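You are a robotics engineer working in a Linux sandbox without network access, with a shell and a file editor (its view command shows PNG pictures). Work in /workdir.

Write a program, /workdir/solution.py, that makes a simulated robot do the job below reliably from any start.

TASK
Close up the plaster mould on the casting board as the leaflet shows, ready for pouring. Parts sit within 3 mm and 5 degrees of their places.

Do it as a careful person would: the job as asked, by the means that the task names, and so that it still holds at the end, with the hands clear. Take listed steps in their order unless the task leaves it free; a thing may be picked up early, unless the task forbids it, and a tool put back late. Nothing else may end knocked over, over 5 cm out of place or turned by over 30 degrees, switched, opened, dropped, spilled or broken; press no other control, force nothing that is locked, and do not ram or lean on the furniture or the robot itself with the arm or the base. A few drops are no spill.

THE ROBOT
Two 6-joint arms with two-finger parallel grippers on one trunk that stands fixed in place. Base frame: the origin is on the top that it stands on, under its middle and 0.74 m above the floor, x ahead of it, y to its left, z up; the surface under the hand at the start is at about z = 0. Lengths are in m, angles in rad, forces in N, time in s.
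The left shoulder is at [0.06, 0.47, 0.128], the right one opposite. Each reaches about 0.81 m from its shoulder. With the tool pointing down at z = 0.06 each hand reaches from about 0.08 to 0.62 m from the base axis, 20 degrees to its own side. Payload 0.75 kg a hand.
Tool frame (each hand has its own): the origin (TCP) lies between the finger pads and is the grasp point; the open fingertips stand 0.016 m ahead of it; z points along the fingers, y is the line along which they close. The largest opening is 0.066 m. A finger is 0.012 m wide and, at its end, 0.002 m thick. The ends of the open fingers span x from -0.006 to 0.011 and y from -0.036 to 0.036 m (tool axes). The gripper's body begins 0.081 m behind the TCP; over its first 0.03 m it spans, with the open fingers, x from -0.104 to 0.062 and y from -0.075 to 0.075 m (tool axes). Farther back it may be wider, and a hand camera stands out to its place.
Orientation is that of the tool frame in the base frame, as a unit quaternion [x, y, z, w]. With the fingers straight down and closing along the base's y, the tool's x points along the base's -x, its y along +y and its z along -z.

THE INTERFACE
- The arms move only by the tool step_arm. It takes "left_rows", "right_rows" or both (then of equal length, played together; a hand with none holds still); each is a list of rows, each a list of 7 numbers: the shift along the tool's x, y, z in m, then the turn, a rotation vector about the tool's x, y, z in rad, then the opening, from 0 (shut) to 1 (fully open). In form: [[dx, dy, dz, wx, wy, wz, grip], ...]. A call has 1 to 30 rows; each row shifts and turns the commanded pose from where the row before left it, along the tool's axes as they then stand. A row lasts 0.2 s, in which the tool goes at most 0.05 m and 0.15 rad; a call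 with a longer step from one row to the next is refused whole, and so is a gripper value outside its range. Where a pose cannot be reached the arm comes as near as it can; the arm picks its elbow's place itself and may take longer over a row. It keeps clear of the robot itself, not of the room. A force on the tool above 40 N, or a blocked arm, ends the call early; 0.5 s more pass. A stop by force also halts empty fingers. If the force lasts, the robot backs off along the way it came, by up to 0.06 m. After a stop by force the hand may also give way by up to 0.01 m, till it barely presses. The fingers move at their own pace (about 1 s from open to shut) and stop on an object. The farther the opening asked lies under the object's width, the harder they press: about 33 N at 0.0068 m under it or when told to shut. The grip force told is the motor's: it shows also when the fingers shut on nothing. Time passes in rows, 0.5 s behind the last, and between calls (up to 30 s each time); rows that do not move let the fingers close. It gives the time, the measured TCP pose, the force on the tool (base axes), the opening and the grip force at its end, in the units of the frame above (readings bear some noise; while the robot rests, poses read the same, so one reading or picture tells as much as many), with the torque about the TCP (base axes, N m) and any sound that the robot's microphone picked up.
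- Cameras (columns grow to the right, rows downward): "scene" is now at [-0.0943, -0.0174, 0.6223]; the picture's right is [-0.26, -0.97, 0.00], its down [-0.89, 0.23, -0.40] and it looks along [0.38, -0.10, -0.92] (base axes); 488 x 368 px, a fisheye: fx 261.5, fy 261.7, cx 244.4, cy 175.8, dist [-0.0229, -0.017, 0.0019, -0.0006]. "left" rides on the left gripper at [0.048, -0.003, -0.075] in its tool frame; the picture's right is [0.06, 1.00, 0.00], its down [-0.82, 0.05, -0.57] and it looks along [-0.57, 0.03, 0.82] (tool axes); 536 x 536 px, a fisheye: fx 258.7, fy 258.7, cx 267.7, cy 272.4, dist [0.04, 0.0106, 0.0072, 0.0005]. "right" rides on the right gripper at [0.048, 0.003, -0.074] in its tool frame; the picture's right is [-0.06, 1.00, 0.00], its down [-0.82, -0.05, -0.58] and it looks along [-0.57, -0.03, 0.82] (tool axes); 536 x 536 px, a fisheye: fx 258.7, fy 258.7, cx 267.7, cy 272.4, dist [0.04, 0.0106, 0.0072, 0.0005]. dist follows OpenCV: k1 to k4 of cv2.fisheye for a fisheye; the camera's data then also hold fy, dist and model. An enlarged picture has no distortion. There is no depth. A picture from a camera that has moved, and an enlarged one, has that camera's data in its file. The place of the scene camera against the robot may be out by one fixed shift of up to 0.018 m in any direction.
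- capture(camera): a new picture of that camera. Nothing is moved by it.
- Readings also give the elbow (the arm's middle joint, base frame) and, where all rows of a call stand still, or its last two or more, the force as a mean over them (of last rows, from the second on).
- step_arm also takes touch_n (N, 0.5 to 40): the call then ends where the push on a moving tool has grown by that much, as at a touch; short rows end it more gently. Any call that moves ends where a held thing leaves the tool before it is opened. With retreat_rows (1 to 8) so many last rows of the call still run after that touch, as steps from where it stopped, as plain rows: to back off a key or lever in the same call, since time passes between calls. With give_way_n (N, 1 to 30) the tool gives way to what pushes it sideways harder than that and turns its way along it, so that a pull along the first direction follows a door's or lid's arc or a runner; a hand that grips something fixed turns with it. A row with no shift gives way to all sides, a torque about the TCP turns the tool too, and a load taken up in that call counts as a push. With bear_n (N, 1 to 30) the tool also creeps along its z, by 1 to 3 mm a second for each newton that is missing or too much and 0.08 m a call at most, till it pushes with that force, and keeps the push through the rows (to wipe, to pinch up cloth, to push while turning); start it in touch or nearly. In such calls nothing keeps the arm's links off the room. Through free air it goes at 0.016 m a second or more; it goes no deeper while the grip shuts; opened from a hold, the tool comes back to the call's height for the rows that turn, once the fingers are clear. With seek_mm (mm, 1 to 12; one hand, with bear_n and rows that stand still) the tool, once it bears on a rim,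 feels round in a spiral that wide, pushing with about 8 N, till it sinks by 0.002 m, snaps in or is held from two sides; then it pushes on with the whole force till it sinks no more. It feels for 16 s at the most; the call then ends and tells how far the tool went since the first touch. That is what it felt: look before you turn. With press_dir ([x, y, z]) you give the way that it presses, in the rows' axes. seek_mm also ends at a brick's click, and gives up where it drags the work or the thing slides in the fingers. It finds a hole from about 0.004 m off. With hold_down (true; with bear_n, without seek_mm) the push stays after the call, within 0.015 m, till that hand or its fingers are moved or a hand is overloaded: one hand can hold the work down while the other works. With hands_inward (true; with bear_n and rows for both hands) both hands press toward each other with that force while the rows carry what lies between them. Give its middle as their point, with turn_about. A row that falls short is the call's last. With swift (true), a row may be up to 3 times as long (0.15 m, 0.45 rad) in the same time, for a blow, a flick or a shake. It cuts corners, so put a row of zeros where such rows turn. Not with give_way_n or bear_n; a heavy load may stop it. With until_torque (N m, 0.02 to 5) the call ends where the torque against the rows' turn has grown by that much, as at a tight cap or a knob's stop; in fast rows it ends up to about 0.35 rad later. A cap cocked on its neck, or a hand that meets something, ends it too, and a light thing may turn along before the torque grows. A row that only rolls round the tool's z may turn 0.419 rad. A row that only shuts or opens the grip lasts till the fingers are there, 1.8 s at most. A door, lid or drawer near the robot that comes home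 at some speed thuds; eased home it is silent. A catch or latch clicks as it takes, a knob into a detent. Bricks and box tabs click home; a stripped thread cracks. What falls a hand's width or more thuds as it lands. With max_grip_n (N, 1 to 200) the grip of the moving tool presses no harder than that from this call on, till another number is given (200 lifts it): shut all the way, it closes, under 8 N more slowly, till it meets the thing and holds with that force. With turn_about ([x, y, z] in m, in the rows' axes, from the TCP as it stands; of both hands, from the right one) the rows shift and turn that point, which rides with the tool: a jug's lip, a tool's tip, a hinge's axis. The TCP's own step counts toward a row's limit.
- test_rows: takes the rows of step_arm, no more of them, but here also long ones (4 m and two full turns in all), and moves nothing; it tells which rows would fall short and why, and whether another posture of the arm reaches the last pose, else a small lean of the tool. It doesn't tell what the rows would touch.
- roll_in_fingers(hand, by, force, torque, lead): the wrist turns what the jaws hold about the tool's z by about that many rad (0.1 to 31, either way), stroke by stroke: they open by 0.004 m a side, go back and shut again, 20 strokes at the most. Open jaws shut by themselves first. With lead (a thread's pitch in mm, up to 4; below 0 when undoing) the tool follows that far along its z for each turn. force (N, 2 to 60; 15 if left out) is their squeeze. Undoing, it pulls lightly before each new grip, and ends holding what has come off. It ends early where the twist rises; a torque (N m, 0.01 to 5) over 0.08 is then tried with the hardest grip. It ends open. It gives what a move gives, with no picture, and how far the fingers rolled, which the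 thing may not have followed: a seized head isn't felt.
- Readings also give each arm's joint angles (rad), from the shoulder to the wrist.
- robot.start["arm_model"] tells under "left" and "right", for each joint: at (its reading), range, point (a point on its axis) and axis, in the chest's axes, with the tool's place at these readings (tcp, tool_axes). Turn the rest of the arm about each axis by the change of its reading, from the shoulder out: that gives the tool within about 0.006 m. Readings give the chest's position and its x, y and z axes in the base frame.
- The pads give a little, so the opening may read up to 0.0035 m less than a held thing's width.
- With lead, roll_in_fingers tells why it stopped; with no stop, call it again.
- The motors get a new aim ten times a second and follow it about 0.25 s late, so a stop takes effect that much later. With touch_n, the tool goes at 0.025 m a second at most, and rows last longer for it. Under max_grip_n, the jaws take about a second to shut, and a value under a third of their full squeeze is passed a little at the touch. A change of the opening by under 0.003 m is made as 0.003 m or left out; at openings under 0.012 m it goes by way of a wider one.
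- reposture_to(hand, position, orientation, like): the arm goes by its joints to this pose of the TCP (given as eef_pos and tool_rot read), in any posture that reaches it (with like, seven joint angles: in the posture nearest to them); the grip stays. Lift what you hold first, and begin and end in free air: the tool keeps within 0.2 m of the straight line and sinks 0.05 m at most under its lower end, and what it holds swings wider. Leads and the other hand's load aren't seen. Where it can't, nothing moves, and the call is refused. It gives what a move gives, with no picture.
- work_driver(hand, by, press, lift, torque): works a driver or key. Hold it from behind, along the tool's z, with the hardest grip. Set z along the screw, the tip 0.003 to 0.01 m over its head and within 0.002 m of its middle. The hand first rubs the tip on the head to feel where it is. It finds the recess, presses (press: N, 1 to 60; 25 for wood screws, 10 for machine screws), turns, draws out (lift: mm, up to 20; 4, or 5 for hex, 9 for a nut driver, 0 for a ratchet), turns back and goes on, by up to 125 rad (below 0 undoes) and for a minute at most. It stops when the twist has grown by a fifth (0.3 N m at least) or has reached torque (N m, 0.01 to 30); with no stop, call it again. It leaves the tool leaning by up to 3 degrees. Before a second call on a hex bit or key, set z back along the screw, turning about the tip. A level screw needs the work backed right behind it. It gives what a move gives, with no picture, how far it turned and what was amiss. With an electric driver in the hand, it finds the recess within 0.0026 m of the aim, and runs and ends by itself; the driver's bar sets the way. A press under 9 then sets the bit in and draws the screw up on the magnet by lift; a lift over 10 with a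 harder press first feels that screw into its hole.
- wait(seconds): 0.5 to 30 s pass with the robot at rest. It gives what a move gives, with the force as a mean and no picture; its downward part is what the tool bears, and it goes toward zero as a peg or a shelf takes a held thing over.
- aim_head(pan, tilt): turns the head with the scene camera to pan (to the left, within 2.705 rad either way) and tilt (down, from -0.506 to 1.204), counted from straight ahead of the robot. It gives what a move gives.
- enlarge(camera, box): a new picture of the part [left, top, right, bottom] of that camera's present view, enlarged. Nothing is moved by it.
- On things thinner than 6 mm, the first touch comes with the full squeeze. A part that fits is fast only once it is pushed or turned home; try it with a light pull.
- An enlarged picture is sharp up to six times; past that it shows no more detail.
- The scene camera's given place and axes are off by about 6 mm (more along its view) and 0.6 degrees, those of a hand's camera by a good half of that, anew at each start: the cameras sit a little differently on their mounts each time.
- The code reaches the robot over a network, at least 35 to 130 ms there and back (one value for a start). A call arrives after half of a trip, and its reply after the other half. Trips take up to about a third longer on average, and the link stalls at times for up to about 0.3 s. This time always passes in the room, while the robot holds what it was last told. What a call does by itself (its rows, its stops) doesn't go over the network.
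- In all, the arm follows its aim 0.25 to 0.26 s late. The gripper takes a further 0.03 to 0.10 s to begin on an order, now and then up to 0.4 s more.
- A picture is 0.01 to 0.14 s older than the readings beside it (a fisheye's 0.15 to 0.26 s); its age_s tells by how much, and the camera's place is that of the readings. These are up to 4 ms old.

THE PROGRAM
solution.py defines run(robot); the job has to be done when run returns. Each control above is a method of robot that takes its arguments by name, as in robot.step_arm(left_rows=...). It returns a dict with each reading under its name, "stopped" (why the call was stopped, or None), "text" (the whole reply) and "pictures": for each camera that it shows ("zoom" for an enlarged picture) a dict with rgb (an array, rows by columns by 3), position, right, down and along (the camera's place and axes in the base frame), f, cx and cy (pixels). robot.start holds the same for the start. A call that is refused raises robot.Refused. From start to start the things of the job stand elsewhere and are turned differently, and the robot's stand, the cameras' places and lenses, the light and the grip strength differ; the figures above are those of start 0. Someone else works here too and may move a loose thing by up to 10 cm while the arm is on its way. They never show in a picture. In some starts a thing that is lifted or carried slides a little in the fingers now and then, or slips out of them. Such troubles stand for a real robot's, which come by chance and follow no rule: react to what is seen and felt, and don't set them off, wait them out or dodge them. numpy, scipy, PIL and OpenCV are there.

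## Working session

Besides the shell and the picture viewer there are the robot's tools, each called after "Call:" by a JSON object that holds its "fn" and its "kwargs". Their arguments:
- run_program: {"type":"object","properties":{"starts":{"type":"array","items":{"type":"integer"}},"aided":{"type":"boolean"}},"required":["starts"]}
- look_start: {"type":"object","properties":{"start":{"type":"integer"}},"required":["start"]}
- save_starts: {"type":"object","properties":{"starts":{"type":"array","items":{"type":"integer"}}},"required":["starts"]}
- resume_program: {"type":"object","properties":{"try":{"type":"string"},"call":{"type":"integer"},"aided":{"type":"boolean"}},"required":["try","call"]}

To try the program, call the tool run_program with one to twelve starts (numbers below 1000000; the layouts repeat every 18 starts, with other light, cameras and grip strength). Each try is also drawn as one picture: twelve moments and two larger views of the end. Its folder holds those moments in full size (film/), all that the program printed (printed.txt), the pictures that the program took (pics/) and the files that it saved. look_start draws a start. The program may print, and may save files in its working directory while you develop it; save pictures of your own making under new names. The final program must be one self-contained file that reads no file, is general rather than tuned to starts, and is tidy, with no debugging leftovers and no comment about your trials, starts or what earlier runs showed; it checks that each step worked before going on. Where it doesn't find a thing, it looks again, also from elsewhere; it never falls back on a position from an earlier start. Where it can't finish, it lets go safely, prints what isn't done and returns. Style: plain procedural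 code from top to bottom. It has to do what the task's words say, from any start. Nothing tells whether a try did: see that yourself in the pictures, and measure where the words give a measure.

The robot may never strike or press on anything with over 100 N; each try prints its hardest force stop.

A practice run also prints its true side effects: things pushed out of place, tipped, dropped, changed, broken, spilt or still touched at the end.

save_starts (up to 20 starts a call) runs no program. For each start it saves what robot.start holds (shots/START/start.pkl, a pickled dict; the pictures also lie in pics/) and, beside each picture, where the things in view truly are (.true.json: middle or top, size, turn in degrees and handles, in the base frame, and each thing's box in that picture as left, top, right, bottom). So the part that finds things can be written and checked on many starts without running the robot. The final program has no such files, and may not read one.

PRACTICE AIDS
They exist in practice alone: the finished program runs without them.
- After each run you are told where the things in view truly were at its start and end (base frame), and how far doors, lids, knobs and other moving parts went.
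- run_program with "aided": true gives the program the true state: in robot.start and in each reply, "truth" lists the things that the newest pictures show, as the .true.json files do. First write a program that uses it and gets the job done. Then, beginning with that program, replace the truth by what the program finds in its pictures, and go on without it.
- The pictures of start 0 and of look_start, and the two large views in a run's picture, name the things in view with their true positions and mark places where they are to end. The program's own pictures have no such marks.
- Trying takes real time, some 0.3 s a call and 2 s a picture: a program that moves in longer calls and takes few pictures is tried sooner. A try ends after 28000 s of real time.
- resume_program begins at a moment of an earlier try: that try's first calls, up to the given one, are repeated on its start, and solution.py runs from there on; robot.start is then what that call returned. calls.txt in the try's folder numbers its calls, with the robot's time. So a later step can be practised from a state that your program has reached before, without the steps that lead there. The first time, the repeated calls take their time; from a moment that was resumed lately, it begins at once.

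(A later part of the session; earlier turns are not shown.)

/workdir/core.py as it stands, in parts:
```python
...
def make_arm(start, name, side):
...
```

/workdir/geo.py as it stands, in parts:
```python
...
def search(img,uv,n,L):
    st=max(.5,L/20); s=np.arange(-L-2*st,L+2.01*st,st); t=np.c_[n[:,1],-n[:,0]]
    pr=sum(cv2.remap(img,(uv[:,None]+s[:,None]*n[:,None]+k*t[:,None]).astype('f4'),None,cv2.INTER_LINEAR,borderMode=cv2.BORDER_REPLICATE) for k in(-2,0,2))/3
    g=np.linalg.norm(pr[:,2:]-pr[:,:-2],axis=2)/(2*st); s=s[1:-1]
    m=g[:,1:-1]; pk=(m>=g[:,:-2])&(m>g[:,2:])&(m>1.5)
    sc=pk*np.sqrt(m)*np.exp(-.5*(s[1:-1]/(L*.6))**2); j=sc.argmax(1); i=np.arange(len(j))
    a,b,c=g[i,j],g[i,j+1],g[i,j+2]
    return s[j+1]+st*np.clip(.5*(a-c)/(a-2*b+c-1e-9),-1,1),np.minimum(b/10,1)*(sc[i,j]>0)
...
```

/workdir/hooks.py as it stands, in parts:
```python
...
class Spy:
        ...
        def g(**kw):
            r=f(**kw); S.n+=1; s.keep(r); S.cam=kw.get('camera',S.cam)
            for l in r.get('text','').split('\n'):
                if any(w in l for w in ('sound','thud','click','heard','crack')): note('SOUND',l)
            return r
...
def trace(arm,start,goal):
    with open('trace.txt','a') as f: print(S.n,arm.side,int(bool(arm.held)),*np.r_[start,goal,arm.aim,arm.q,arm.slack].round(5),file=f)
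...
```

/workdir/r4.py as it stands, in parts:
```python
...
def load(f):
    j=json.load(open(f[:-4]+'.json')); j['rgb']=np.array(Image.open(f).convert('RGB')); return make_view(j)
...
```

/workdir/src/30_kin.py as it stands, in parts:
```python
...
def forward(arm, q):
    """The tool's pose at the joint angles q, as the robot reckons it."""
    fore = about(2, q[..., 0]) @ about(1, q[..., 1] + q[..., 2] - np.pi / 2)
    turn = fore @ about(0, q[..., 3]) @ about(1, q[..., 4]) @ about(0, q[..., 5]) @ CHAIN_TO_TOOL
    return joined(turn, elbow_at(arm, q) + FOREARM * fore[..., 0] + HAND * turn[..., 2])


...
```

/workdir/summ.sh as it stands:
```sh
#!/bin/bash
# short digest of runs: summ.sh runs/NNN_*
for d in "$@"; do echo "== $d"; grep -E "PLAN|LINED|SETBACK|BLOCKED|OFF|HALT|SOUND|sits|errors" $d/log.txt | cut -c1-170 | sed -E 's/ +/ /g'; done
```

Call:
{"fn": "run_program", "kwargs": {"starts": [1,3], "aided": true}}

```text
start 1: the program ran to its end; ended at 713 s after 581 calls; force stops 0; side effects: none; picture: runs/024_start1/film.png
truly, at the start (base frame, m): plaster foot piece middle [0.05, 0.153, 0.011], turned -12.0 degrees; mould half middle [0.231, -0.241, 0.039], turned 61.0 degrees; mould half middle [0.18, 0.331, 0.039], turned 32.0 degrees; red keeper frame middle [0.045, -0.306, 0.007], turned 170.0 degrees; pouring collar middle [0.055, 0.339, 0.013], turned -64.0 degrees; green cup sieve middle [0.162, 0.162, 0.017], turned 33.0 degrees; plaster mould leaflet middle [0.382, 0.079, 0.133], turned -89.0 degrees; slip-cast beaker middle [0.52, 0.49, 0.048], turned -90.0 degrees
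truly, at the end (base frame, m): mould half middle [0.139, -0.02, 0.051], turned -90.0 degrees; mould half middle [0.14, 0.022, 0.051], turned 90.0 degrees; red keeper frame middle [0.139, 0.002, 0.059], turned 90.0 degrees; pouring collar middle [0.14, 0.002, 0.097], turned -19.0 degrees; green cup sieve middle [0.14, 0.002, 0.119], turned 33.0 degrees; slip-cast beaker middle [0.52, 0.49, 0.048], turned -90.0 degrees; plaster mould leaflet middle [0.382, 0.079, 0.133], turned -89.0 degrees
Setback: the right arm was stopped: stopped in row 3 (right hand): the held thing left the tool; the commanded pose is now the measured one.
The frame has slipped out of the fingers.
The mould is closed up.

start 3: the program ran to its end; ended at 323 s after 271 calls; force stops 0; side effects: none; picture: runs/024_start3/film.png
truly, at the start (base frame, m): plaster foot piece middle [0.317, 0.235, 0.011], turned 93.0 degrees; mould half middle [0.153, -0.34, 0.039], turned 151.0 degrees; mould half middle [0.247, 0.032, 0.039], turned -1.0 degrees; red keeper frame middle [0.043, -0.212, 0.007], turned -169.0 degrees; pouring collar middle [0.129, 0.317, 0.013], turned 58.0 degrees; green cup sieve middle [0.013, 0.264, 0.017], turned 61.0 degrees; slip-cast beaker middle [0.52, 0.49, 0.048], turned -90.0 degrees
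truly, at the end (base frame, m): plaster foot piece middle [0.14, -0.001, 0.023], turned -163.0 degrees; mould half middle [0.198, -0.228, 0.021], turned -168.0 degrees; mould half middle [0.14, 0.021, 0.051], turned 89.0 degrees; red keeper frame middle [0.041, -0.21, 0.007], turned -169.0 degrees; pouring collar middle [0.129, 0.317, 0.013], turned 58.0 degrees; green cup sieve middle [0.013, 0.264, 0.017], turned 61.0 degrees; slip-cast beaker middle [0.52, 0.49, 0.048], turned -90.0 degrees; plaster mould leaflet middle [0.399, -0.052, 0.133], turned -93.0 degrees
Setback: the right arm was stopped: stopped in row 14 (right hand): the held thing left the tool; the commanded pose is now the measured one.
The right half has slipped out of the fingers.
Setback: the right half is not to be seen.
Setback: the right half is not to be seen.
Setback: the right half is not to be seen.
Setback: the right half is not to be seen.
Setback: the right half is not to be seen.
Setback: the right half is not to be seen.
Setback: the right half is not to be seen.
Setback: the right half is not to be seen.
Not done: the right half, frame, collar, sieve not in place.
```

```bash
cd /workdir && ./summ.sh runs/024_*; tail -40 runs/024_start3/log.txt | cut -c1-200 | head -30; tail -22 runs/024_start3/calls.txt | cut -c1-200
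```

```text
== runs/024_start1
[54 74s 38] errors left [-7.9 -0.2 1.6 0.3 -0.3 -0.1] [-0.3 0.28 0.1 0.87 -1.32 -3.32] [ 0.9 -1. 0.3 0.3 0.2 -0. ] 0.52
[97 151s 67] errors right [-3.2 6.2 0.8 -0.3 0. 0.3] [ 0.57 0.21 -0.35 -3.21 1.86 0.14] [ 6.8 -1.6 -3.9 0.2 0.2 0. ] 0.53
[100 158s 69] PLAN foot True left 2.94 [ 6.2 1.7 19. -40. -5.3 -160.5] [0.1342 0.0018]
[138 199s 86] LINED foot [-0. 0.2 3.2 -0.6 -0.2 0.3]
[149 210s 91] sits foot [ 0.5 0. 0.5 0.3 -0.4 -0. ]
[153 219s 93] PLAN left half True left 3.71 [ 29.5 -5.4 76.1 15.7 -15.7 89. ] [0.1342 0.0018]
[195 263s 111] LINED left half [-0.1 -0.6 2.5 -0.3 -0.1 0.2]
[221 287s 121] sits left half [ 0.4 -0.1 0.3 0.1 -0.3 -0.6]
[224 295s 123] PLAN right half True right 3.71 [ 29.5 5.4 76.1 -15.7 -15.7 -89. ] [0.1342 0.0018]
[265 346s 144] LINED right half [ 0.4 0.2 3.1 0.1 0.1 -0.3]
[290 370s 154] sits right half [ 0.6 -1. 0.1 0.4 0. -0. ]
[293 378s 157] PLAN frame False right 5.39 [ -6.4 -49.6 18. 0. -28. -0. ] [ 0.1 -0.27]
[316 404s 167] HALT stopped in row 3 (right hand): the held thing left the tool; the commanded pose is now the measured one ['stopped in row 3 (right hand): the held thin
[316 404s 167] SETBACK the right arm was stopped: stopped in row 3 (right hand): the held thing left the tool; the commanded pose is now the measured one
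[322 414s 171] PLAN frame False right 5.4 [ -6.4 -49.6 18. 0. -28. -0. ] [ 0.1 -0.27]
[364 462s 189] PLAN frame True right 2.71 [-67.4 0. 18. 0. -28. -0. ] [0.1333 0.0026]
[406 508s 208] LINED frame [-0.4 0. 2.1 -0. 0.1 -0.1]
[432 532s 219] sits frame [ 0.2 -0.7 -0.9 -0.5 0.5 -0.1]
[435 539s 224] PLAN collar False left 3.34 [ -6.3 -23.7 28.5 36.4 -9.8 146.1] [0.1 0.3]
[479 594s 247] PLAN collar True left 3.64 [ 4.5 -2.6 26.1 23.5 -6.3 148.4] [0.1335 0.0031]
[519 637s 268] LINED collar [ 0.6 0.9 1.8 -0.3 -0.1 -0.3]
[528 646s 273] sits collar [-1.2 -0.5 0.7 0.1 -0.1 0.6]
[531 654s 276] PLAN sieve True left 3.67 [ 5. 1.3 29.1 -25.8 -3.4 -163.1] [0.1349 0.0032]
[568 694s 293] LINED sieve [0.1 0.5 3. 0.5 0. 0.5]
[579 705s 298] sits sieve [ 0.4 -0.8 1.5 -0.1 -0.4 -0.4]
== runs/024_start3
[54 69s 36] errors left [-11.2 -10.6 0.8 0.1 0.1 -0.2] [-0.46 -0.13 -0.01 -0.38 -2.64 1.2 ] [-0.5 0.1 -2.7 -0.2 0.1 0. ] 0.37
[94 143s 65] errors right [-20.2 -8.7 1.4 -0. -0.4 -0.1] [-0.13 0.61 0.05 -1.62 -1.7 -0.68] [ 4.4 -1.3 -4.2 0.4 0. 0. ] 0.48
[97 149s 67] PLAN foot True left 3.22 [-0. -3.9 19.8 7.1 -7.1 89.8] [ 0.1313 -0.0113]
[135 189s 84] LINED foot [-0.3 0.2 2.8 -0.4 -0.2 0. ]
[146 200s 89] sits foot [ 0.4 -0.4 0.2 0.3 -0.2 0.1]
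[149 208s 91] PLAN left half True left 3.35 [29.5 -4.3 76.3 9.4 -9.4 89.6] [ 0.1313 -0.0113]
[189 250s 109] LINED left half [-0.4 -0.3 1.9 -0. -0.4 0.8]
[215 273s 119] sits left half [ 0.4 0.4 0.1 0. -0.3 1.1]
[218 280s 121] PLAN right half True right 2.65 [29.5 -1.2 77. -6.3 6.3 89.8] [ 0.1313 -0.0113]
[244 307s 132] HALT stopped in row 14 (right hand): the held thing left the tool; the commanded pose is now the measured one ['stopped in row 14 (right hand): the held th
[244 307s 132] SETBACK the right arm was stopped: stopped in row 14 (right hand): the held thing left the tool; the commanded pose is now the measured one
[250 316s 137] SETBACK the right half is not to be seen
[253 316s 139] SETBACK the right half is not to be seen
[256 316s 141] SETBACK the right half is not to be seen
[259 316s 144] SETBACK the right half is not to be seen
[262 316s 147] SETBACK the right half is not to be seen
[265 316s 149] SETBACK the right half is not to be seen
[268 316s 151] SETBACK the right half is not to be seen
[271 316s 153] SETBACK the right half is not to be seen
[254 316s 140] still sieve 0.62 161 0.77 [ 0.3 -0.2 -1.4  0.  -0.2  0. ]
[254 316s 140] still beaker 0.87 203 0.78 [ 1.1 -0.2  0.6 -0.2  0.3 -0. ]
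[255 316s 141] recognise right half [ 0.1889 -0.239 ] 0.25 0.84
[256 316s 141] recognise right half [0.4908 0.4932] 0.19 0.7
[256 316s 141] SETBACK the right half is not to be seen
[257 316s 142] still frame 0.92 629 0.83 [-1.8  2.  -0.4  0.5 -0.2  0.8]
[257 316s 142] still collar 0.79 255 0.94 [ 0.5  0.3 -1.2 -0.3  0.1 -0. ]
[257 316s 142] still sieve 0.64 166 0.78 [ 0.3 -0.2 -1.4  0.1 -0.1  0. ]
[257 316s 142] still beaker 0.86 202 0.78 [ 1.1 -0.2  0.6 -0.2  0.3 -0. ]
[258 316s 143] recognise right half [ 0.189  -0.2394] 0.24 0.84
[259 316s 144] recognise right half [0.489  0.4918] 0.2 0.66
[259 316s 144] SETBACK the right half is not to be seen
[260 316s 145] still frame 0.92 628 0.83 [-1.8  2.  -0.3  0.5 -0.2  0.8]
[260 316s 145] still collar 0.79 255 0.94 [ 0.5  0.3 -1.2 -0.3  0.1  0. ]
[260 316s 146] still sieve 0.62 161 0.78 [ 0.3 -0.2 -1.4 -0.  -0.1  0. ]
[260 316s 146] still beaker 0.87 203 0.77 [ 1.1 -0.2  0.5 -0.2  0.3 -0. ]
[261 316s 146] recognise right half [ 0.1889 -0.2389] 0.27 0.84
[262 316s 147] recognise right half [0.4904 0.4924] 0.21 0.66
[262 316s 147] SETBACK the right half is not to be seen
[263 316s 148] still frame 0.91 625 0.83 [-1.8  2.  -0.3  0.5 -0.2  0.8]
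[263 316s 148] still collar 0.79 255 0.94 [ 0.5  0.3 -1.2 -0.3  0.1  0. ]
[263 316s 148] still sieve 0.62 161 0.78 [ 0.3 -0.2 -1.4  0.  -0.1  0. ]
[263 316s 148] still beaker 0.87 204 0.78 [ 1.  -0.2  0.5 -0.2  0.3 -0. ]
[264 316s 149] recognise right half [ 0.189  -0.2389] 0.29 0.83
[265 316s 149] recognise right half [0.4899 0.4922] 0.17 0.65
[265 316s 149] SETBACK the right half is not to be seen
[266 316s 150] still frame 0.91 626 0.83 [-1.8  2.  -0.2  0.5 -0.2  0.8]
[266 316s 150] still collar 0.8 256 0.94 [ 0.5  0.3 -1.2 -0.3  0.1  0. ]
[266 316s 150] still sieve 0.62 161 0.77 [ 0.2 -0.2 -1.4  0.  -0.1  0. ]
[266 316s 150] still beaker 0.85 200 0.78 [ 1.  -0.2  0.6 -0.2  0.3 -0. ]
250 316.6 s enlarge
251 317.0 s capture
252 317.1 s enlarge
253 317.6 s enlarge
254 317.9 s capture
255 318.1 s enlarge
256 318.5 s enlarge
257 318.8 s capture
258 319.0 s enlarge
259 319.4 s enlarge
260 319.7 s capture
261 319.9 s enlarge
262 320.2 s enlarge
263 320.6 s capture
264 320.7 s enlarge
265 321.1 s enlarge
266 321.4 s capture
267 321.6 s enlarge
268 322.0 s enlarge
269 322.3 s capture
270 322.4 s enlarge
271 322.8 s enlarge
```

View /workdir/runs/024_start3/film.png

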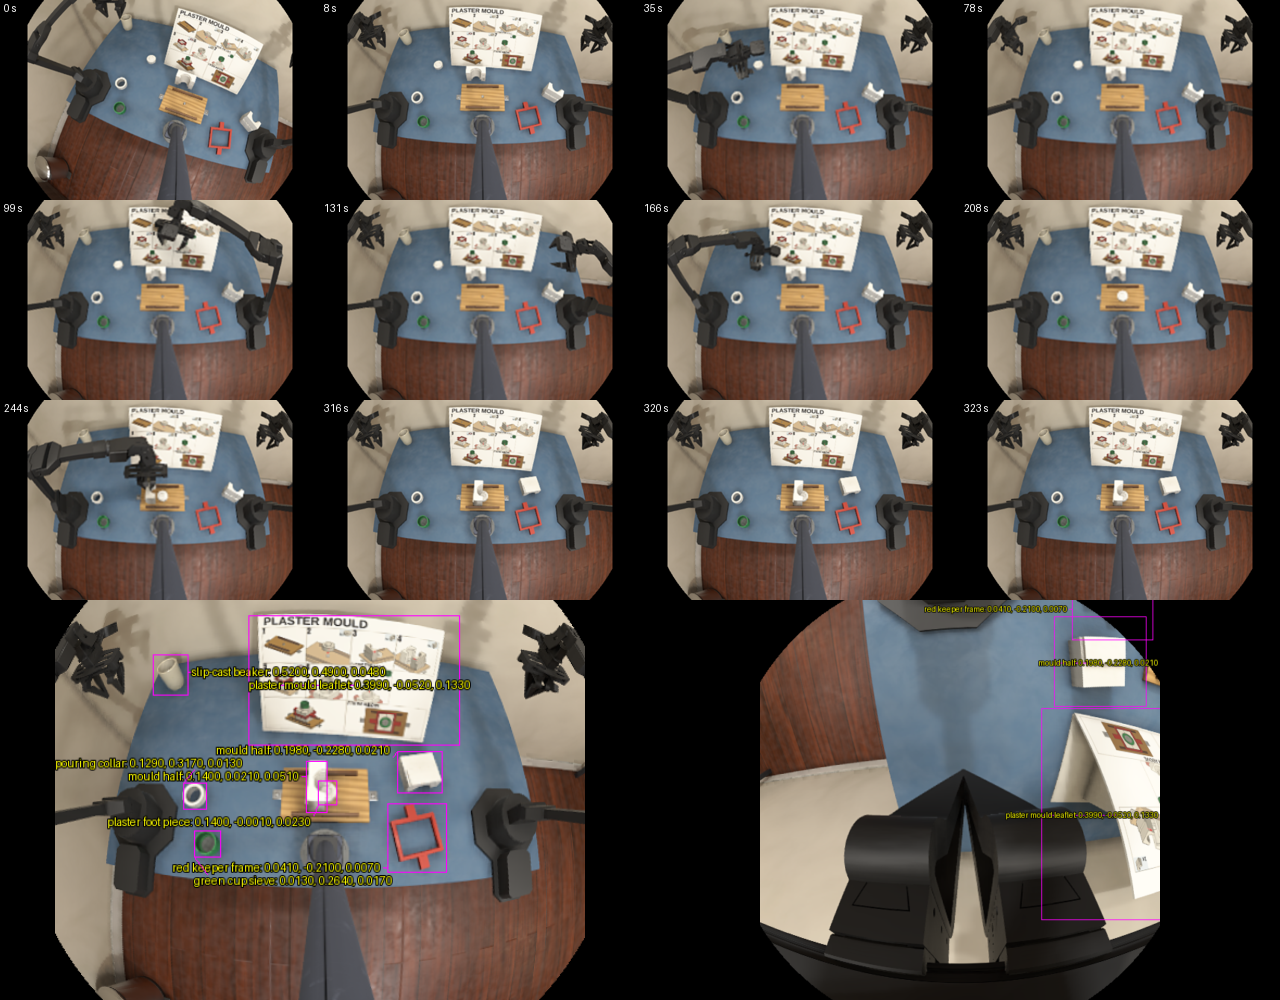

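Call:
{"fn": "run_program", "kwargs": {"starts": [0,5,6,7,8,9,10,11], "aided": true}}

```text
start 0: the program ran to its end; ended at 629 s after 516 calls; force stops 0; side effects: none; picture: runs/025_start0/film.png
truly, at the start (base frame, m): plaster foot piece middle [0.154, 0.163, 0.011], turned 132.0 degrees; mould half middle [0.184, -0.339, 0.039], turned 102.0 degrees; mould half middle [0.11, 0.252, 0.039], turned -103.0 degrees; red keeper frame middle [0.078, -0.211, 0.007], turned 10.0 degrees; pouring collar middle [0.013, 0.167, 0.013], turned -171.0 degrees; green cup sieve middle [0.219, 0.402, 0.017], turned -70.0 degrees; slip-cast beaker middle [0.52, 0.49, 0.048], turned -90.0 degrees; plaster mould leaflet middle [0.423, 0.098, 0.133], turned -87.0 degrees
truly, at the end (base frame, m): mould half middle [0.14, -0.021, 0.051], turned -90.0 degrees; mould half middle [0.14, 0.021, 0.051], turned 90.0 degrees; red keeper frame middle [0.14, 0.0, 0.059], turned -90.0 degrees; pouring collar middle [0.14, -0.001, 0.097], turned -171.0 degrees; green cup sieve middle [0.14, -0.002, 0.119], turned -69.0 degrees; slip-cast beaker middle [0.52, 0.49, 0.048], turned -90.0 degrees; plaster mould leaflet middle [0.423, 0.098, 0.133], turned -87.0 degrees
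The mould is closed up.

start 5: the program ran to its end; ended at 641 s after 534 calls; force stops 0; side effects: none; picture: runs/025_start5/film.png
truly, at the start (base frame, m): plaster foot piece middle [0.033, 0.19, 0.011], turned -9.0 degrees; mould half middle [0.216, -0.142, 0.039], turned -64.0 degrees; mould half middle [0.278, 0.366, 0.039], turned 64.0 degrees; red keeper frame middle [0.058, -0.264, 0.007], turned 110.0 degrees; pouring collar middle [0.071, 0.307, 0.013], turned -72.0 degrees; green cup sieve middle [0.181, 0.318, 0.017], turned -103.0 degrees; slip-cast beaker middle [0.52, 0.49, 0.048], turned -90.0 degrees
truly, at the end (base frame, m): mould half middle [0.14, -0.02, 0.051], turned -90.0 degrees; mould half middle [0.139, 0.022, 0.051], turned 90.0 degrees; red keeper frame middle [0.139, 0.002, 0.059], turned 90.0 degrees; pouring collar middle [0.139, 0.001, 0.097], turned -41.0 degrees; green cup sieve middle [0.138, 0.001, 0.119], turned -102.0 degrees; slip-cast beaker middle [0.52, 0.49, 0.048], turned -90.0 degrees
The mould is closed up.

start 6: the program ran to its end; ended at 652 s after 534 calls; force stops 0; side effects: none; picture: runs/025_start6/film.png
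truly, at the start (base frame, m): plaster foot piece middle [0.261, 0.097, 0.011], turned 90.0 degrees; mould half middle [0.266, -0.166, 0.039], turned -6.0 degrees; mould half middle [0.114, 0.278, 0.039], turned -10.0 degrees; red keeper frame middle [0.13, -0.293, 0.007], turned -28.0 degrees; pouring collar middle [0.08, 0.175, 0.013], turned 111.0 degrees; green cup sieve middle [0.366, 0.311, 0.017], turned -110.0 degrees; slip-cast beaker middle [0.52, 0.49, 0.048], turned -90.0 degrees; plaster mould leaflet middle [0.429, -0.058, 0.133], turned -85.0 degrees
truly, at the end (base frame, m): mould half middle [0.14, -0.02, 0.051], turned -90.0 degrees; mould half middle [0.14, 0.022, 0.051], turned 90.0 degrees; red keeper frame middle [0.141, 0.001, 0.059], turned -90.0 degrees; pouring collar middle [0.139, 0.001, 0.097], turned 112.0 degrees; green cup sieve middle [0.139, 0.002, 0.119], turned -110.0 degrees; slip-cast beaker middle [0.52, 0.49, 0.048], turned -90.0 degrees
Setback: the frame is not where it was.
The mould is closed up.

start 7: the program ran to its end; ended at 643 s after 558 calls; force stops 0; side effects: none; picture: runs/025_start7/film.png
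truly, at the start (base frame, m): plaster foot piece middle [0.067, 0.189, 0.011], turned -106.0 degrees; mould half middle [0.23, -0.157, 0.039], turned 13.0 degrees; mould half middle [0.244, 0.141, 0.039], turned -155.0 degrees; red keeper frame middle [0.062, -0.256, 0.007], turned 159.0 degrees; pouring collar middle [0.047, 0.293, 0.013], turned 21.0 degrees; green cup sieve middle [0.212, 0.305, 0.017], turned 21.0 degrees; plaster mould leaflet middle [0.404, -0.115, 0.133], turned -89.0 degrees; slip-cast beaker middle [0.52, 0.49, 0.048], turned -90.0 degrees
truly, at the end (base frame, m): mould half middle [0.14, -0.02, 0.051], turned -90.0 degrees; mould half middle [0.14, 0.022, 0.051], turned 90.0 degrees; red keeper frame middle [0.141, 0.001, 0.059], turned 90.0 degrees; pouring collar middle [0.14, 0.001, 0.097], turned 35.0 degrees; green cup sieve middle [0.14, 0.002, 0.119], turned 20.0 degrees; slip-cast beaker middle [0.52, 0.49, 0.048], turned -90.0 degrees; plaster mould leaflet middle [0.404, -0.115, 0.133], turned -89.0 degrees
Setback: the right arm was stopped: stopped in row 4 (right hand): the held thing left the tool; the commanded pose is now the measured one.
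The frame has slipped out of the fingers.
The mould is closed up.

start 8: the program ran to its end; ended at 778 s after 651 calls; force stops 0; side effects: none; picture: runs/025_start8/film.png
truly, at the start (base frame, m): plaster foot piece middle [0.004, 0.121, 0.011], turned 142.0 degrees; mould half middle [0.171, -0.186, 0.039], turned 125.0 degrees; mould half middle [0.312, 0.409, 0.039], turned -7.0 degrees; red keeper frame middle [0.0, -0.136, 0.007], turned 90.0 degrees; pouring collar middle [0.099, 0.318, 0.013], turned 31.0 degrees; green cup sieve middle [0.121, 0.196, 0.017], turned -76.0 degrees; slip-cast beaker middle [0.52, 0.49, 0.048], turned -90.0 degrees; plaster mould leaflet middle [0.385, 0.088, 0.133], turned -85.0 degrees
truly, at the end (base frame, m): mould half middle [0.141, -0.02, 0.051], turned -90.0 degrees; mould half middle [0.14, 0.022, 0.051], turned 90.0 degrees; red keeper frame middle [0.14, 0.002, 0.059], turned 90.0 degrees; pouring collar middle [0.139, 0.002, 0.097], turned 91.0 degrees; green cup sieve middle [0.139, 0.001, 0.119], turned -76.0 degrees; slip-cast beaker middle [0.52, 0.49, 0.048], turned -90.0 degrees; plaster mould leaflet middle [0.385, 0.088, 0.133], turned -85.0 degrees
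Setback: the left half is not where it was.
Setback: the left half does not sit right.
Setback: the right arm was stopped: out of reach.
The mould is closed up.

start 9: the program ran to its end; ended at 582 s after 492 calls; force stops 0; side effects: none; picture: runs/025_start9/film.png
truly, at the start (base frame, m): plaster foot piece middle [0.026, 0.107, 0.011], turned 165.0 degrees; mould half middle [0.221, -0.331, 0.039], turned -173.0 degrees; mould half middle [0.24, 0.137, 0.039], turned -142.0 degrees; red keeper frame middle [0.038, -0.3, 0.007], turned -159.0 degrees; pouring collar middle [0.197, 0.265, 0.013], turned 174.0 degrees; green cup sieve middle [0.08, 0.293, 0.017], turned -8.0 degrees; slip-cast beaker middle [0.52, 0.49, 0.048], turned -90.0 degrees
truly, at the end (base frame, m): mould half middle [0.14, -0.02, 0.051], turned -90.0 degrees; mould half middle [0.14, 0.022, 0.051], turned 90.0 degrees; red keeper frame middle [0.14, 0.001, 0.059], turned 90.0 degrees; pouring collar middle [0.14, 0.001, 0.097], turned -156.0 degrees; green cup sieve middle [0.141, 0.001, 0.119], turned 36.0 degrees; slip-cast beaker middle [0.52, 0.49, 0.048], turned -90.0 degrees
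Setback: the left arm was stopped: stopped in row 1 (left hand): the held thing left the tool; the commanded pose is now the measured one.
The left half has slipped out of the fingers.
The mould is closed up.

start 10: the program ran to its end; ended at 811 s after 695 calls; force stops 0; side effects: none; picture: runs/025_start10/film.png
truly, at the start (base frame, m): plaster foot piece middle [0.274, 0.454, 0.011], turned -73.0 degrees; mould half middle [0.209, -0.274, 0.039], turned -131.0 degrees; mould half middle [0.113, 0.207, 0.039], turned -117.0 degrees; red keeper frame middle [0.041, -0.247, 0.007], turned -109.0 degrees; pouring collar middle [0.269, 0.328, 0.013], turned -128.0 degrees; green cup sieve middle [0.178, 0.299, 0.017], turned 161.0 degrees; slip-cast beaker middle [0.52, 0.49, 0.048], turned -90.0 degrees; plaster mould leaflet middle [0.419, -0.044, 0.133], turned -87.0 degrees
truly, at the end (base frame, m): mould half middle [0.14, -0.021, 0.051], turned -90.0 degrees; mould half middle [0.14, 0.021, 0.051], turned 90.0 degrees; red keeper frame middle [0.14, 0.001, 0.059], turned 90.0 degrees; pouring collar middle [0.14, 0.0, 0.097], turned -130.0 degrees; green cup sieve middle [0.139, -0.001, 0.119], turned 175.0 degrees; slip-cast beaker middle [0.52, 0.49, 0.048], turned -90.0 degrees
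Setback: the collar does not sit right.
Setback: the collar does not sit right.
Setback: the collar is not where it was.
The mould is closed up.

start 11: the program ran to its end; ended at 645 s after 558 calls; force stops 0; side effects: none; picture: runs/025_start11/film.png
truly, at the start (base frame, m): plaster foot piece middle [0.149, 0.245, 0.011], turned -82.0 degrees; mould half middle [0.228, -0.234, 0.039], turned -107.0 degrees; mould half middle [0.306, 0.285, 0.039], turned 73.0 degrees; red keeper frame middle [0.034, -0.228, 0.007], turned -126.0 degrees; pouring collar middle [0.057, 0.182, 0.013], turned -25.0 degrees; green cup sieve middle [0.087, 0.338, 0.017], turned -167.0 degrees; slip-cast beaker middle [0.52, 0.49, 0.048], turned -90.0 degrees; plaster mould leaflet middle [0.415, -0.077, 0.133], turned -90.0 degrees
truly, at the end (base frame, m): mould half middle [0.14, -0.02, 0.051], turned -90.0 degrees; mould half middle [0.139, 0.023, 0.051], turned 90.0 degrees; red keeper frame middle [0.14, 0.002, 0.059], turned 90.0 degrees; pouring collar middle [0.14, 0.001, 0.097], turned -21.0 degrees; green cup sieve middle [0.139, 0.001, 0.119], turned -108.0 degrees; slip-cast beaker middle [0.52, 0.49, 0.048], turned -90.0 degrees; plaster mould leaflet middle [0.415, -0.077, 0.133], turned -90.0 degrees
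Setback: the right arm was stopped: stopped in row 3 (right hand): the held thing left the tool; the commanded pose is now the measured one.
The frame has slipped out of the fingers.
Setback: the frame is not where it was.
The mould is closed up.
```

```bash
cd /workdir && for d in runs/025_*; do echo == $d; grep -E "inspect (left|right) half|BLOCKED|OFF|HALT" $d/log.txt | sed -E 's/ +/ /g' | cut -c1-110 | awk '!/inspect/ || n++<3'; done
```

```text
== runs/025_start0
[253 327s 155] inspect left half [-0.4 -1.2 11.6 -0.1 0.2 89.8]
[319 403s 185] inspect right half [ 0.1 -1.5 11.3 -0.1 -0.4 -90.4]
[319 403s 185] inspect left half [-0.5 0.7 10.6 -0.3 -0.1 90.4]
[366 460s 207] BLOCKED
== runs/025_start10
[260 332s 155] inspect left half [-0.3 -1.3 11.7 0.1 0.4 89.4]
[325 398s 183] inspect right half [ -0.4 -0.8 11.5 -0.1 0.2 -88.9]
[325 398s 183] inspect left half [-0. 0.4 12.6 0.3 0.3 88.9]
[423 510s 231] BLOCKED
[442 527s 239] BLOCKED
== runs/025_start11
[216 270s 135] inspect left half [-0.4 -0. 11.9 -0.1 0.2 90.2]
[288 340s 164] inspect right half [ -0.2 1.6 11.8 0. -0.4 -90. ]
[288 340s 164] inspect left half [-0.7 0.9 12.7 0.1 0.3 89.7]
[359 421s 193] HALT stopped in row 3 (right hand): the held thing left the tool; the commanded pose is now the
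== runs/025_start5
[218 286s 139] inspect left half [-0.5 -0.3 11.4 0.2 0.1 90.2]
[287 358s 168] inspect right half [ -0.4 0.2 12. -0. -0.3 -89.2]
[287 358s 169] inspect left half [-0.6 -0.2 12.5 0.3 0.4 90.7]
[379 469s 210] BLOCKED
== runs/025_start6
[270 353s 162] inspect left half [-0.5 -1. 11.8 0.2 0.3 88.7]
[337 427s 193] inspect right half [ -0.3 0.6 11.5 -0.4 -0.2 -89.3]
[337 427s 193] inspect left half [ 0.6 0.9 11.5 -0.1 0.3 89.7]
[391 491s 220] BLOCKED
== runs/025_start7
[139 195s 96] OFF
[236 294s 140] inspect left half [-0.2 -1.3 11.8 -0. -0.2 89.5]
[313 377s 173] inspect right half [ 0.4 1.4 12. 0. -0.5 -89.1]
[313 377s 173] inspect left half [ 0.4 0.8 12.4 0.1 0.3 90.3]
[338 408s 183] HALT stopped in row 4 (right hand): the held thing left the tool; the commanded pose is now the
[389 464s 206] BLOCKED
[411 482s 216] BLOCKED
== runs/025_start8
[232 302s 143] inspect left half [-0.5 3. 12. 0. 0.1 90. ]
[299 369s 169] inspect left half [-0.5 -1.5 11.8 0. 0.4 89.7]
[342 431s 192] HALT None ["right hand out of reach, approached as far as the arm can: row 1 (row 1: the arm wo
[431 527s 237] inspect right half [ 0.9 1. 11.7 -0.3 -0.7 -89.9]
== runs/025_start9
[178 238s 118] HALT stopped in row 1 (left hand): the held thing left the tool; the commanded pose is now the 
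[246 311s 147] inspect left half [-0.8 -1.4 11.9 0. 0. 88.8]
[316 385s 177] inspect right half [ 0.1 1.5 11.9 -0.2 -0.3 -89.8]
[316 385s 177] inspect left half [ 0.1 0.8 12. 0.1 0.5 89.6]
```

```bash
cd /workdir && cat > slips.py <<'EOF'
from hooks import *
import glob,sys,re
st=pickle.load(open('shots/0/start.pkl','rb'))
arms={1:make_arm(st,'left',1),-1:make_arm(st,'right',-1)}
for d in sorted(glob.glob('runs/0[2-9]*')):
    if not os.path.exists(d+'/trace.txt') or not os.path.exists(d+'/log.txt'): continue
    L=open(d+'/log.txt').read().split('\n')
    takes=0
    for i,l in enumerate(L):
        if 'gripped' in l: g=l; takes+=1
        if 'HALT' in l and 'held thing' in l:
            n=int(l[1:].split()[0]); n0=int(g[1:].split()[0])
            tr=np.loadtxt(d+'/trace.txt'); r=tr[(tr[:,0]>n0)&(tr[:,0]<=n+1)]
            a=arms[int(r[0,1])]; z0=forward(a,r[0,3:9])[:3,3]
            nxt=tr[tr[:,0]>n][0]; p=forward(a,nxt[3:9])[:3,3]
            print(d[5:],'take',takes,g.split(']')[1].split('0.')[0],'calls after grip',n-n0,'t',l.split()[1],g.split()[1],'moved',((p-z0)*1000).round(),re.search(r'row \d+',l)[0],[ (forward(a,x[21:27])[:3,3]-z0).round(3).tolist() for x in r][-1])
EOF
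python3 slips.py
```

```text
024_start1 take 4  gripped frame  calls after grip 2 t 404s 401s moved [-1. -0. 22.] row 3 [-0.0, 0.0, 0.01]
024_start3 take 3  gripped right half  calls after grip 6 t 307s 299s moved [ -7. 116.  34.] row 14 [-0.004, -0.003, 0.027]
025_start11 take 5  gripped frame  calls after grip 2 t 421s 418s moved [-0.  2. 23.] row 3 [-0.0, 0.001, 0.012]Traceback (most recent call last):
  File "/workdir/slips.py", line 14, in <module>
    a=arms[int(r[0,1])]; z0=forward(a,r[0,3:9])[:3,3]
               ~^^^^^
IndexError: index 0 is out of bounds for axis 0 with size 0
```

```bash
cd /workdir && sed -i 's/            a=arms\[int(r\[0,1\])\]/            if not len(r): print(d[5:],takes,g,l[:60]); continue\n            a=arms[int(r[0,1])]/' slips.py && python3 slips.py; for s in 0 7 10; do echo == $s; grep -B12 -A3 BLOCKED runs/025_start$s/log.txt | sed -E 's/ +/ /g' | cut -c1-150 | head -34; done
```

```text
024_start1 take 4  gripped frame  calls after grip 2 t 404s 401s moved [-1. -0. 22.] row 3 [-0.0, 0.0, 0.01]
024_start3 take 3  gripped right half  calls after grip 6 t 307s 299s moved [ -7. 116.  34.] row 14 [-0.004, -0.003, 0.027]
025_start11 take 5  gripped frame  calls after grip 2 t 421s 418s moved [-0.  2. 23.] row 3 [-0.0, 0.001, 0.012]
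025_start7 4 [337 406s 183] gripped frame 0.021 [ 0.9 -0.2  0.8  0.1  0.1  0.1] [338 408s 183] HALT stopped in row 4 (right hand): the held 
025_start9 take 2  gripped left half  calls after grip 5 t 238s 233s moved [-1.  1. 22.] row 1 [-0.001, 0.001, 0.021]
== 0
[359 454s 205] sight 59 ['frame'] 0.95 389 [-0.1 -0.1 -0.1 -0.1 -0. 0.1] col 0.99
[359 454s 205] chi 4.0
[359 454s 205] truth frame [ 0.142 -0.001 0.1 ] -90 tilt 0 err [ 0.9 6.4 0.1 -0.6 0.2 -0.1]
[360 456s 205] ease 1 0 [ 2.6 -0.1 6.3 -0.3 -0.2 -0.4] 1.2 [0.2, 0.2, 2.8]
[361 456s 205] ease 1 0 [ 0.3 -0.3 3.2 -0.4 -0.2 -0.1] 0.6 [0.0, -0.4, 1.8]
[362 457s 206] ease 1 0 [-0.8 -0.4 0.4 -0.4 -0.2 -0. ] 0.3 [0.8, -0.4, 2.6]
[362 457s 206] LINED frame [-0.8 -0.4 3.4 -0.4 -0.2 -0. ]
[362 457s 206] truth frame [ 0.139 -0.001 0.092] -90 tilt 0 err [ 0.8 6. 0.9 -0.5 0.1 0.1]
[363 458s 206] ease 0 0 [-0.3 0.5 38.7 -0.4 -0.3 -0.2] 0.0 [-0.3, 0.1, 1.4]
[364 459s 206] ease 0 0 [-0.1 0.2 36.3 -0.4 -0.3 -0.2] 0.0 [0.9, -1.3, 3.1]
[365 460s 207] ease 0 0 [ 0.2 1.4 36.8 0. -0.4 -0.3] 3.0 [0.9, -1.3, 9.0]
[366 460s 207] ease 0 0 [ 0.3 1.8 36.8 0.2 -0.4 -0.3] 5.5 [0.6, -1.9, 9.0]
[366 460s 207] BLOCKED
[371 465s 210] sight 60 ['board', 'foot', 'left half', 'right half'] 0.77 505 [ 0.4 1.3 -1. -0.2 0.2 -0. ] col 0.1
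[371 465s 211] sight 61 ['frame'] 0.95 385 [-0.2 -0.1 0.1 0.1 0.1 0.3] col 0.99
[371 465s 211] chi 18.8
== 7
[382 458s 203] sight 61 ['frame'] 0.98 600 [-0.1 -0. -0. -0. 0. 0.1] col 0.99
[382 458s 204] chi 1.4
[382 458s 204] truth frame [0.142 0. 0.099] 90 tilt 0 err [ 4.8 0.4 0.4 -0.3 -0.1 -0.2]
[383 459s 204] ease 1 0 [ 1. 0.3 4.9 -0.3 -0.1 -0.3] 0.0 [1.3, -0.8, 2.5]
[384 460s 204] ease 1 0 [ 1.1 -0.4 2.9 -0.1 -0. -0.5] 0.0 [0.6, 0.3, 2.2]
[385 460s 204] ease 1 0 [-0.6 0.5 0.4 -0.2 -0.1 -0.4] 0.0 [0.5, 0.4, 1.5]
[385 460s 204] LINED frame [-0.6 0.5 3.4 -0.2 -0.1 -0.4]
[385 460s 204] truth frame [0.14 0.001 0.093] 90 tilt 0 err [ 4.8 0.9 -0.4 -0.3 -0.1 -0.3]
[386 461s 205] ease 0 0 [-0.5 0.4 38.1 -0.2 -0.1 -0.5] 0.0 [-0.3, -0.2, 2.2]
[387 462s 205] ease 0 0 [-0.4 0.9 36.1 -0.2 -0.1 -0.6] 0.0 [0.1, 1.1, 2.2]
[388 463s 205] ease 0 0 [-0.2 1.4 36.2 0.2 -0.1 -0.6] 2.5 [0.2, -1.4, 6.5]
[389 464s 206] ease 0 0 [-0.2 2. 36.3 0.5 -0.3 -0.5] 5.2 [0.3, -1.9, 6.9]
[389 464s 206] BLOCKED
[394 468s 210] sight 62 ['board', 'foot', 'left half', 'right half'] 0.88 383 [ 0.1 0.3 -0.6 0. 0.1 -0. ] col 0.09
[394 468s 210] sight 63 ['frame'] 0.97 586 [-0.7 -0.1 0.2 0.2 0.4 0.6] col 0.98
[394 468s 210] chi 177.5
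--
[401 474s 213] truth frame [0.142 0. 0.099] 91 tilt 1 err [ 5.2 1.2 0.5 -0.1 0.5 -0.3]
[403 476s 214] ease 1 1 [ 0.6 -0.1 6.5 -0. -0.1 -0.2] 0.0 [-0.6, -0.4, 1.6]
[404 476s 214] ease 1 1 [ 1.4 0.9 3.8 0. 0.2 -0.5] 0.0 [-0.5, 1.0, 2.0]
[405 477s 215] ease 1 0 [ 1.2 -0.9 0.8 0. 0.2 -0.6] 0.0 [-0.7, 1.0, 2.7]
[406 478s 215] ease 1 0 [ 0.3 -0.6 0.4 0. 0.1 -0.4] 0.4 [0.9, 0.5, 2.4]
[407 479s 215] ease 1 0 [ 0.7 -0.3 -0.5 0. -0. -0.5] 0.2 [1.1, -0.4, 2.1]
[407 479s 215] LINED frame [ 0.7 -0.3 2.5 0. -0. -0.5]
[407 479s 215] truth frame [0.141 0.001 0.092] 90 tilt 0 err [ 5.1 0.4 -0.2 -0.1 -0. -0.3]
[408 480s 215] ease 0 0 [ 0.5 0.1 38.1 0.1 0.1 -0.6] 0.0 [-0.3, 0.8, 2.4]
[409 481s 216] ease 0 0 [ 0.9 0.8 36. 0.2 0.2 -0.7] 0.0 [0.8, -0.8, 4.2]
[410 481s 216] ease 0 0 [ 0.9 1. 36. 0.4 0.1 -0.8] 2.5 [-0.2, -1.9, 6.0]
[411 482s 216] ease 0 0 [ 1.2 2.5 36.7 0.8 -0. -0.9] 5.7 [0.3, -4.3, 9.9]
[411 482s 216] BLOCKED
[416 487s 223] sight 66 ['board', 'foot', 'left half', 'right half'] 0.85 383 [ 0.1 -0.1 -0.3 -0. -0. -0.1] col 0.09
[416 487s 224] sight 67 ['frame'] 0.97 583 [-0.5 -0.1 0.3 0.2 0.5 0.5] col 0.99
[416 487s 224] chi 127.4
== 10
[415 503s 228] chi 16.4
[415 503s 228] truth frame [0.141 0. 0.099] 90 tilt 0 err [ -2.3 19.1 1. 0.1 0.7 179.7]
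[416 504s 228] ease 1 0 [ 1.4 -0.2 5.1 -0.3 0.1 0.3] 0.0 [0.4, 1.0, 2.1]
[417 505s 229] ease 1 0 [ 1.4 -0.2 2.6 -0.3 0.1 0.2] 0.0 [1.0, -0.1, 3.0]
[418 506s 229] ease 1 0 [-0.4 0.7 0.7 -0.3 0.1 0.3] 0.0 [0.0, -0.4, 2.2]
[419 507s 229] ease 1 1 [-0.2 -0.4 -1.2 -0.5 0.2 0.2] 0.0 [-0.3, 0.7, 2.6]
[419 507s 229] LINED frame [-0.2 -0.4 1.8 -0.5 0.2 0.2]
[419 507s 229] truth frame [0.139 0. 0.09 ] 90 tilt 0 err [ -2.1 18.6 1.3 0.1 0.9 179.6]
[420 508s 230] ease 0 0 [ 1.3 -0.3 37.4 -0.3 -0.1 -0.1] 0.0 [0.1, 0.5, 3.0]
[421 508s 230] ease 0 0 [ 1.8 -0.2 36.8 -0.1 -0.2 -0.1] 1.9 [-0.2, -1.0, 4.4]
[422 509s 230] ease 0 0 [ 2.2 0.4 36.2 0.1 -0.2 -0.3] 3.8 [0.3, -2.4, 7.8]
[423 510s 231] ease 0 0 [ 2.2 1.4 36.2 0.4 -0.2 -0.4] 6.3 [-1.5, -2.7, 8.9]
[423 510s 231] BLOCKED
[428 515s 234] sight 64 ['board', 'foot', 'left half', 'right half'] 0.82 563 [-0.2 1.1 -1.1 -0.1 -0.1 -0.1] col 0.05
[428 515s 234] sight 65 ['frame'] 0.94 507 [-1.1 -0.1 1.1 0.9 0.5 1. ] col 0.96
[428 515s 234] chi 624.9
--
[435 520s 237] sight 67 ['frame'] 0.93 502 [-0. -0. -0. -0. -0. 0.] col 0.96
[435 520s 237] chi 0.3
[435 520s 237] truth frame [0.141 0. 0.098] 90 tilt 0 err [ -2.6 19.1 1.4 -0.4 0.8 179.3]
[436 522s 237] ease 1 0 [ 1. 0.4 5.3 -0.4 -0.2 -0.1] 0.0 [1.4, -0.2, 1.7]
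[437 523s 237] ease 1 0 [ 0.7 -0.3 3.7 -0.3 -0.3 -0.2] 0.9 [0.6, 0.0, 1.9]
[438 524s 238] ease 1 0 [ 0.7 -0.2 2.1 -0.3 -0.3 -0.2] 1.8 [1.1, 0.2, 1.4]
[439 524s 238] ease 1 0 [ 1. 0.5 -0.2 -0.3 -0.4 -0.2] 0.9 [1.3, -0.3, 2.1]
[439 524s 238] LINED frame [ 1. 0.5 2.8 -0.3 -0.4 -0.2]
[439 524s 238] truth frame [0.141 0.001 0.091] 90 tilt 0 err [ -2.8 19.4 0.6 -0.7 0.7 179.2]
[440 525s 238] ease 0 0 [ 1.2 1.2 38.1 -0.3 -0.4 -0.2] 0.0 [-0.4, -1.0, 3.6]
[441 526s 239] ease 0 0 [ 1. 1.6 38.3 0.1 -0.2 -0.4] 2.7 [1.0, -0.8, 5.6]
[442 527s 239] ease 0 0 [ 1.1 2.8 38.2 0.5 -0.3 -0.4] 5.1 [1.1, -3.3, 9.7]
[442 527s 239] BLOCKED
[447 531s 242] sight 68 ['board', 'foot', 'left half', 'right half'] 0.65 454 [-0.5 0.6 -0.2 -0.1 -0.2 -0. ] col 0.05
[447 531s 242] sight 69 ['frame'] 0.93 500 [-0.3 -0. 0.5 0.4 0.1 0.3] col 0.94
[447 531s 242] chi 68.0
```

```bash
cd /workdir && for s in 7 9 11 8; do echo == $s; grep -B8 -E "sight [0-9]+ \['board'\]" runs/025_start$s/log.txt | grep -A0 -E "ease|board" | tail -n +20 | sed -E 's/ +/ /g' | cut -c1-100 | awk '/board/{n++} n>=1&&n<=2' | tail -18; done
```

```text
== 7
[76 108s 57] sight 11 ['board'] 1.0 672 [-2.6 2.6 0.4 -0.5 0.2 0.2] col 0.8
--
[79 114s 60] sight 12 ['board'] 0.93 350 [ 0.6 -2.4 2.8 -0.1 -0.1 -0.2] col 0.82
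--
== 9
[73 106s 60] sight 11 ['board'] 0.95 450 [-0.1 1.7 0.9 0.7 -0.4 0.1] col 0.78
--
[76 110s 63] sight 12 ['board'] 0.92 725 [-0.9 -1.8 -0.5 0.2 0. 0. ] col 0.81
--
== 11
[75 107s 59] sight 11 ['board'] 0.99 668 [-1.9 1.3 -0.2 -0.4 0.4 0.2] col 0.8
--
[78 112s 61] sight 12 ['board'] 0.93 483 [ 1.1 -2. 2.7 0.3 0. 0. ] col 0.88
--
== 8
[73 110s 60] sight 11 ['board'] 0.92 784 [ 0.8 3.8 0.6 0.3 -0.8 0.3] col 0.73
--
[76 114s 63] sight 12 ['board'] 0.81 438 [ 0.8 -0.1 -0.1 0.1 0. -0.1] col 0.82
--
```

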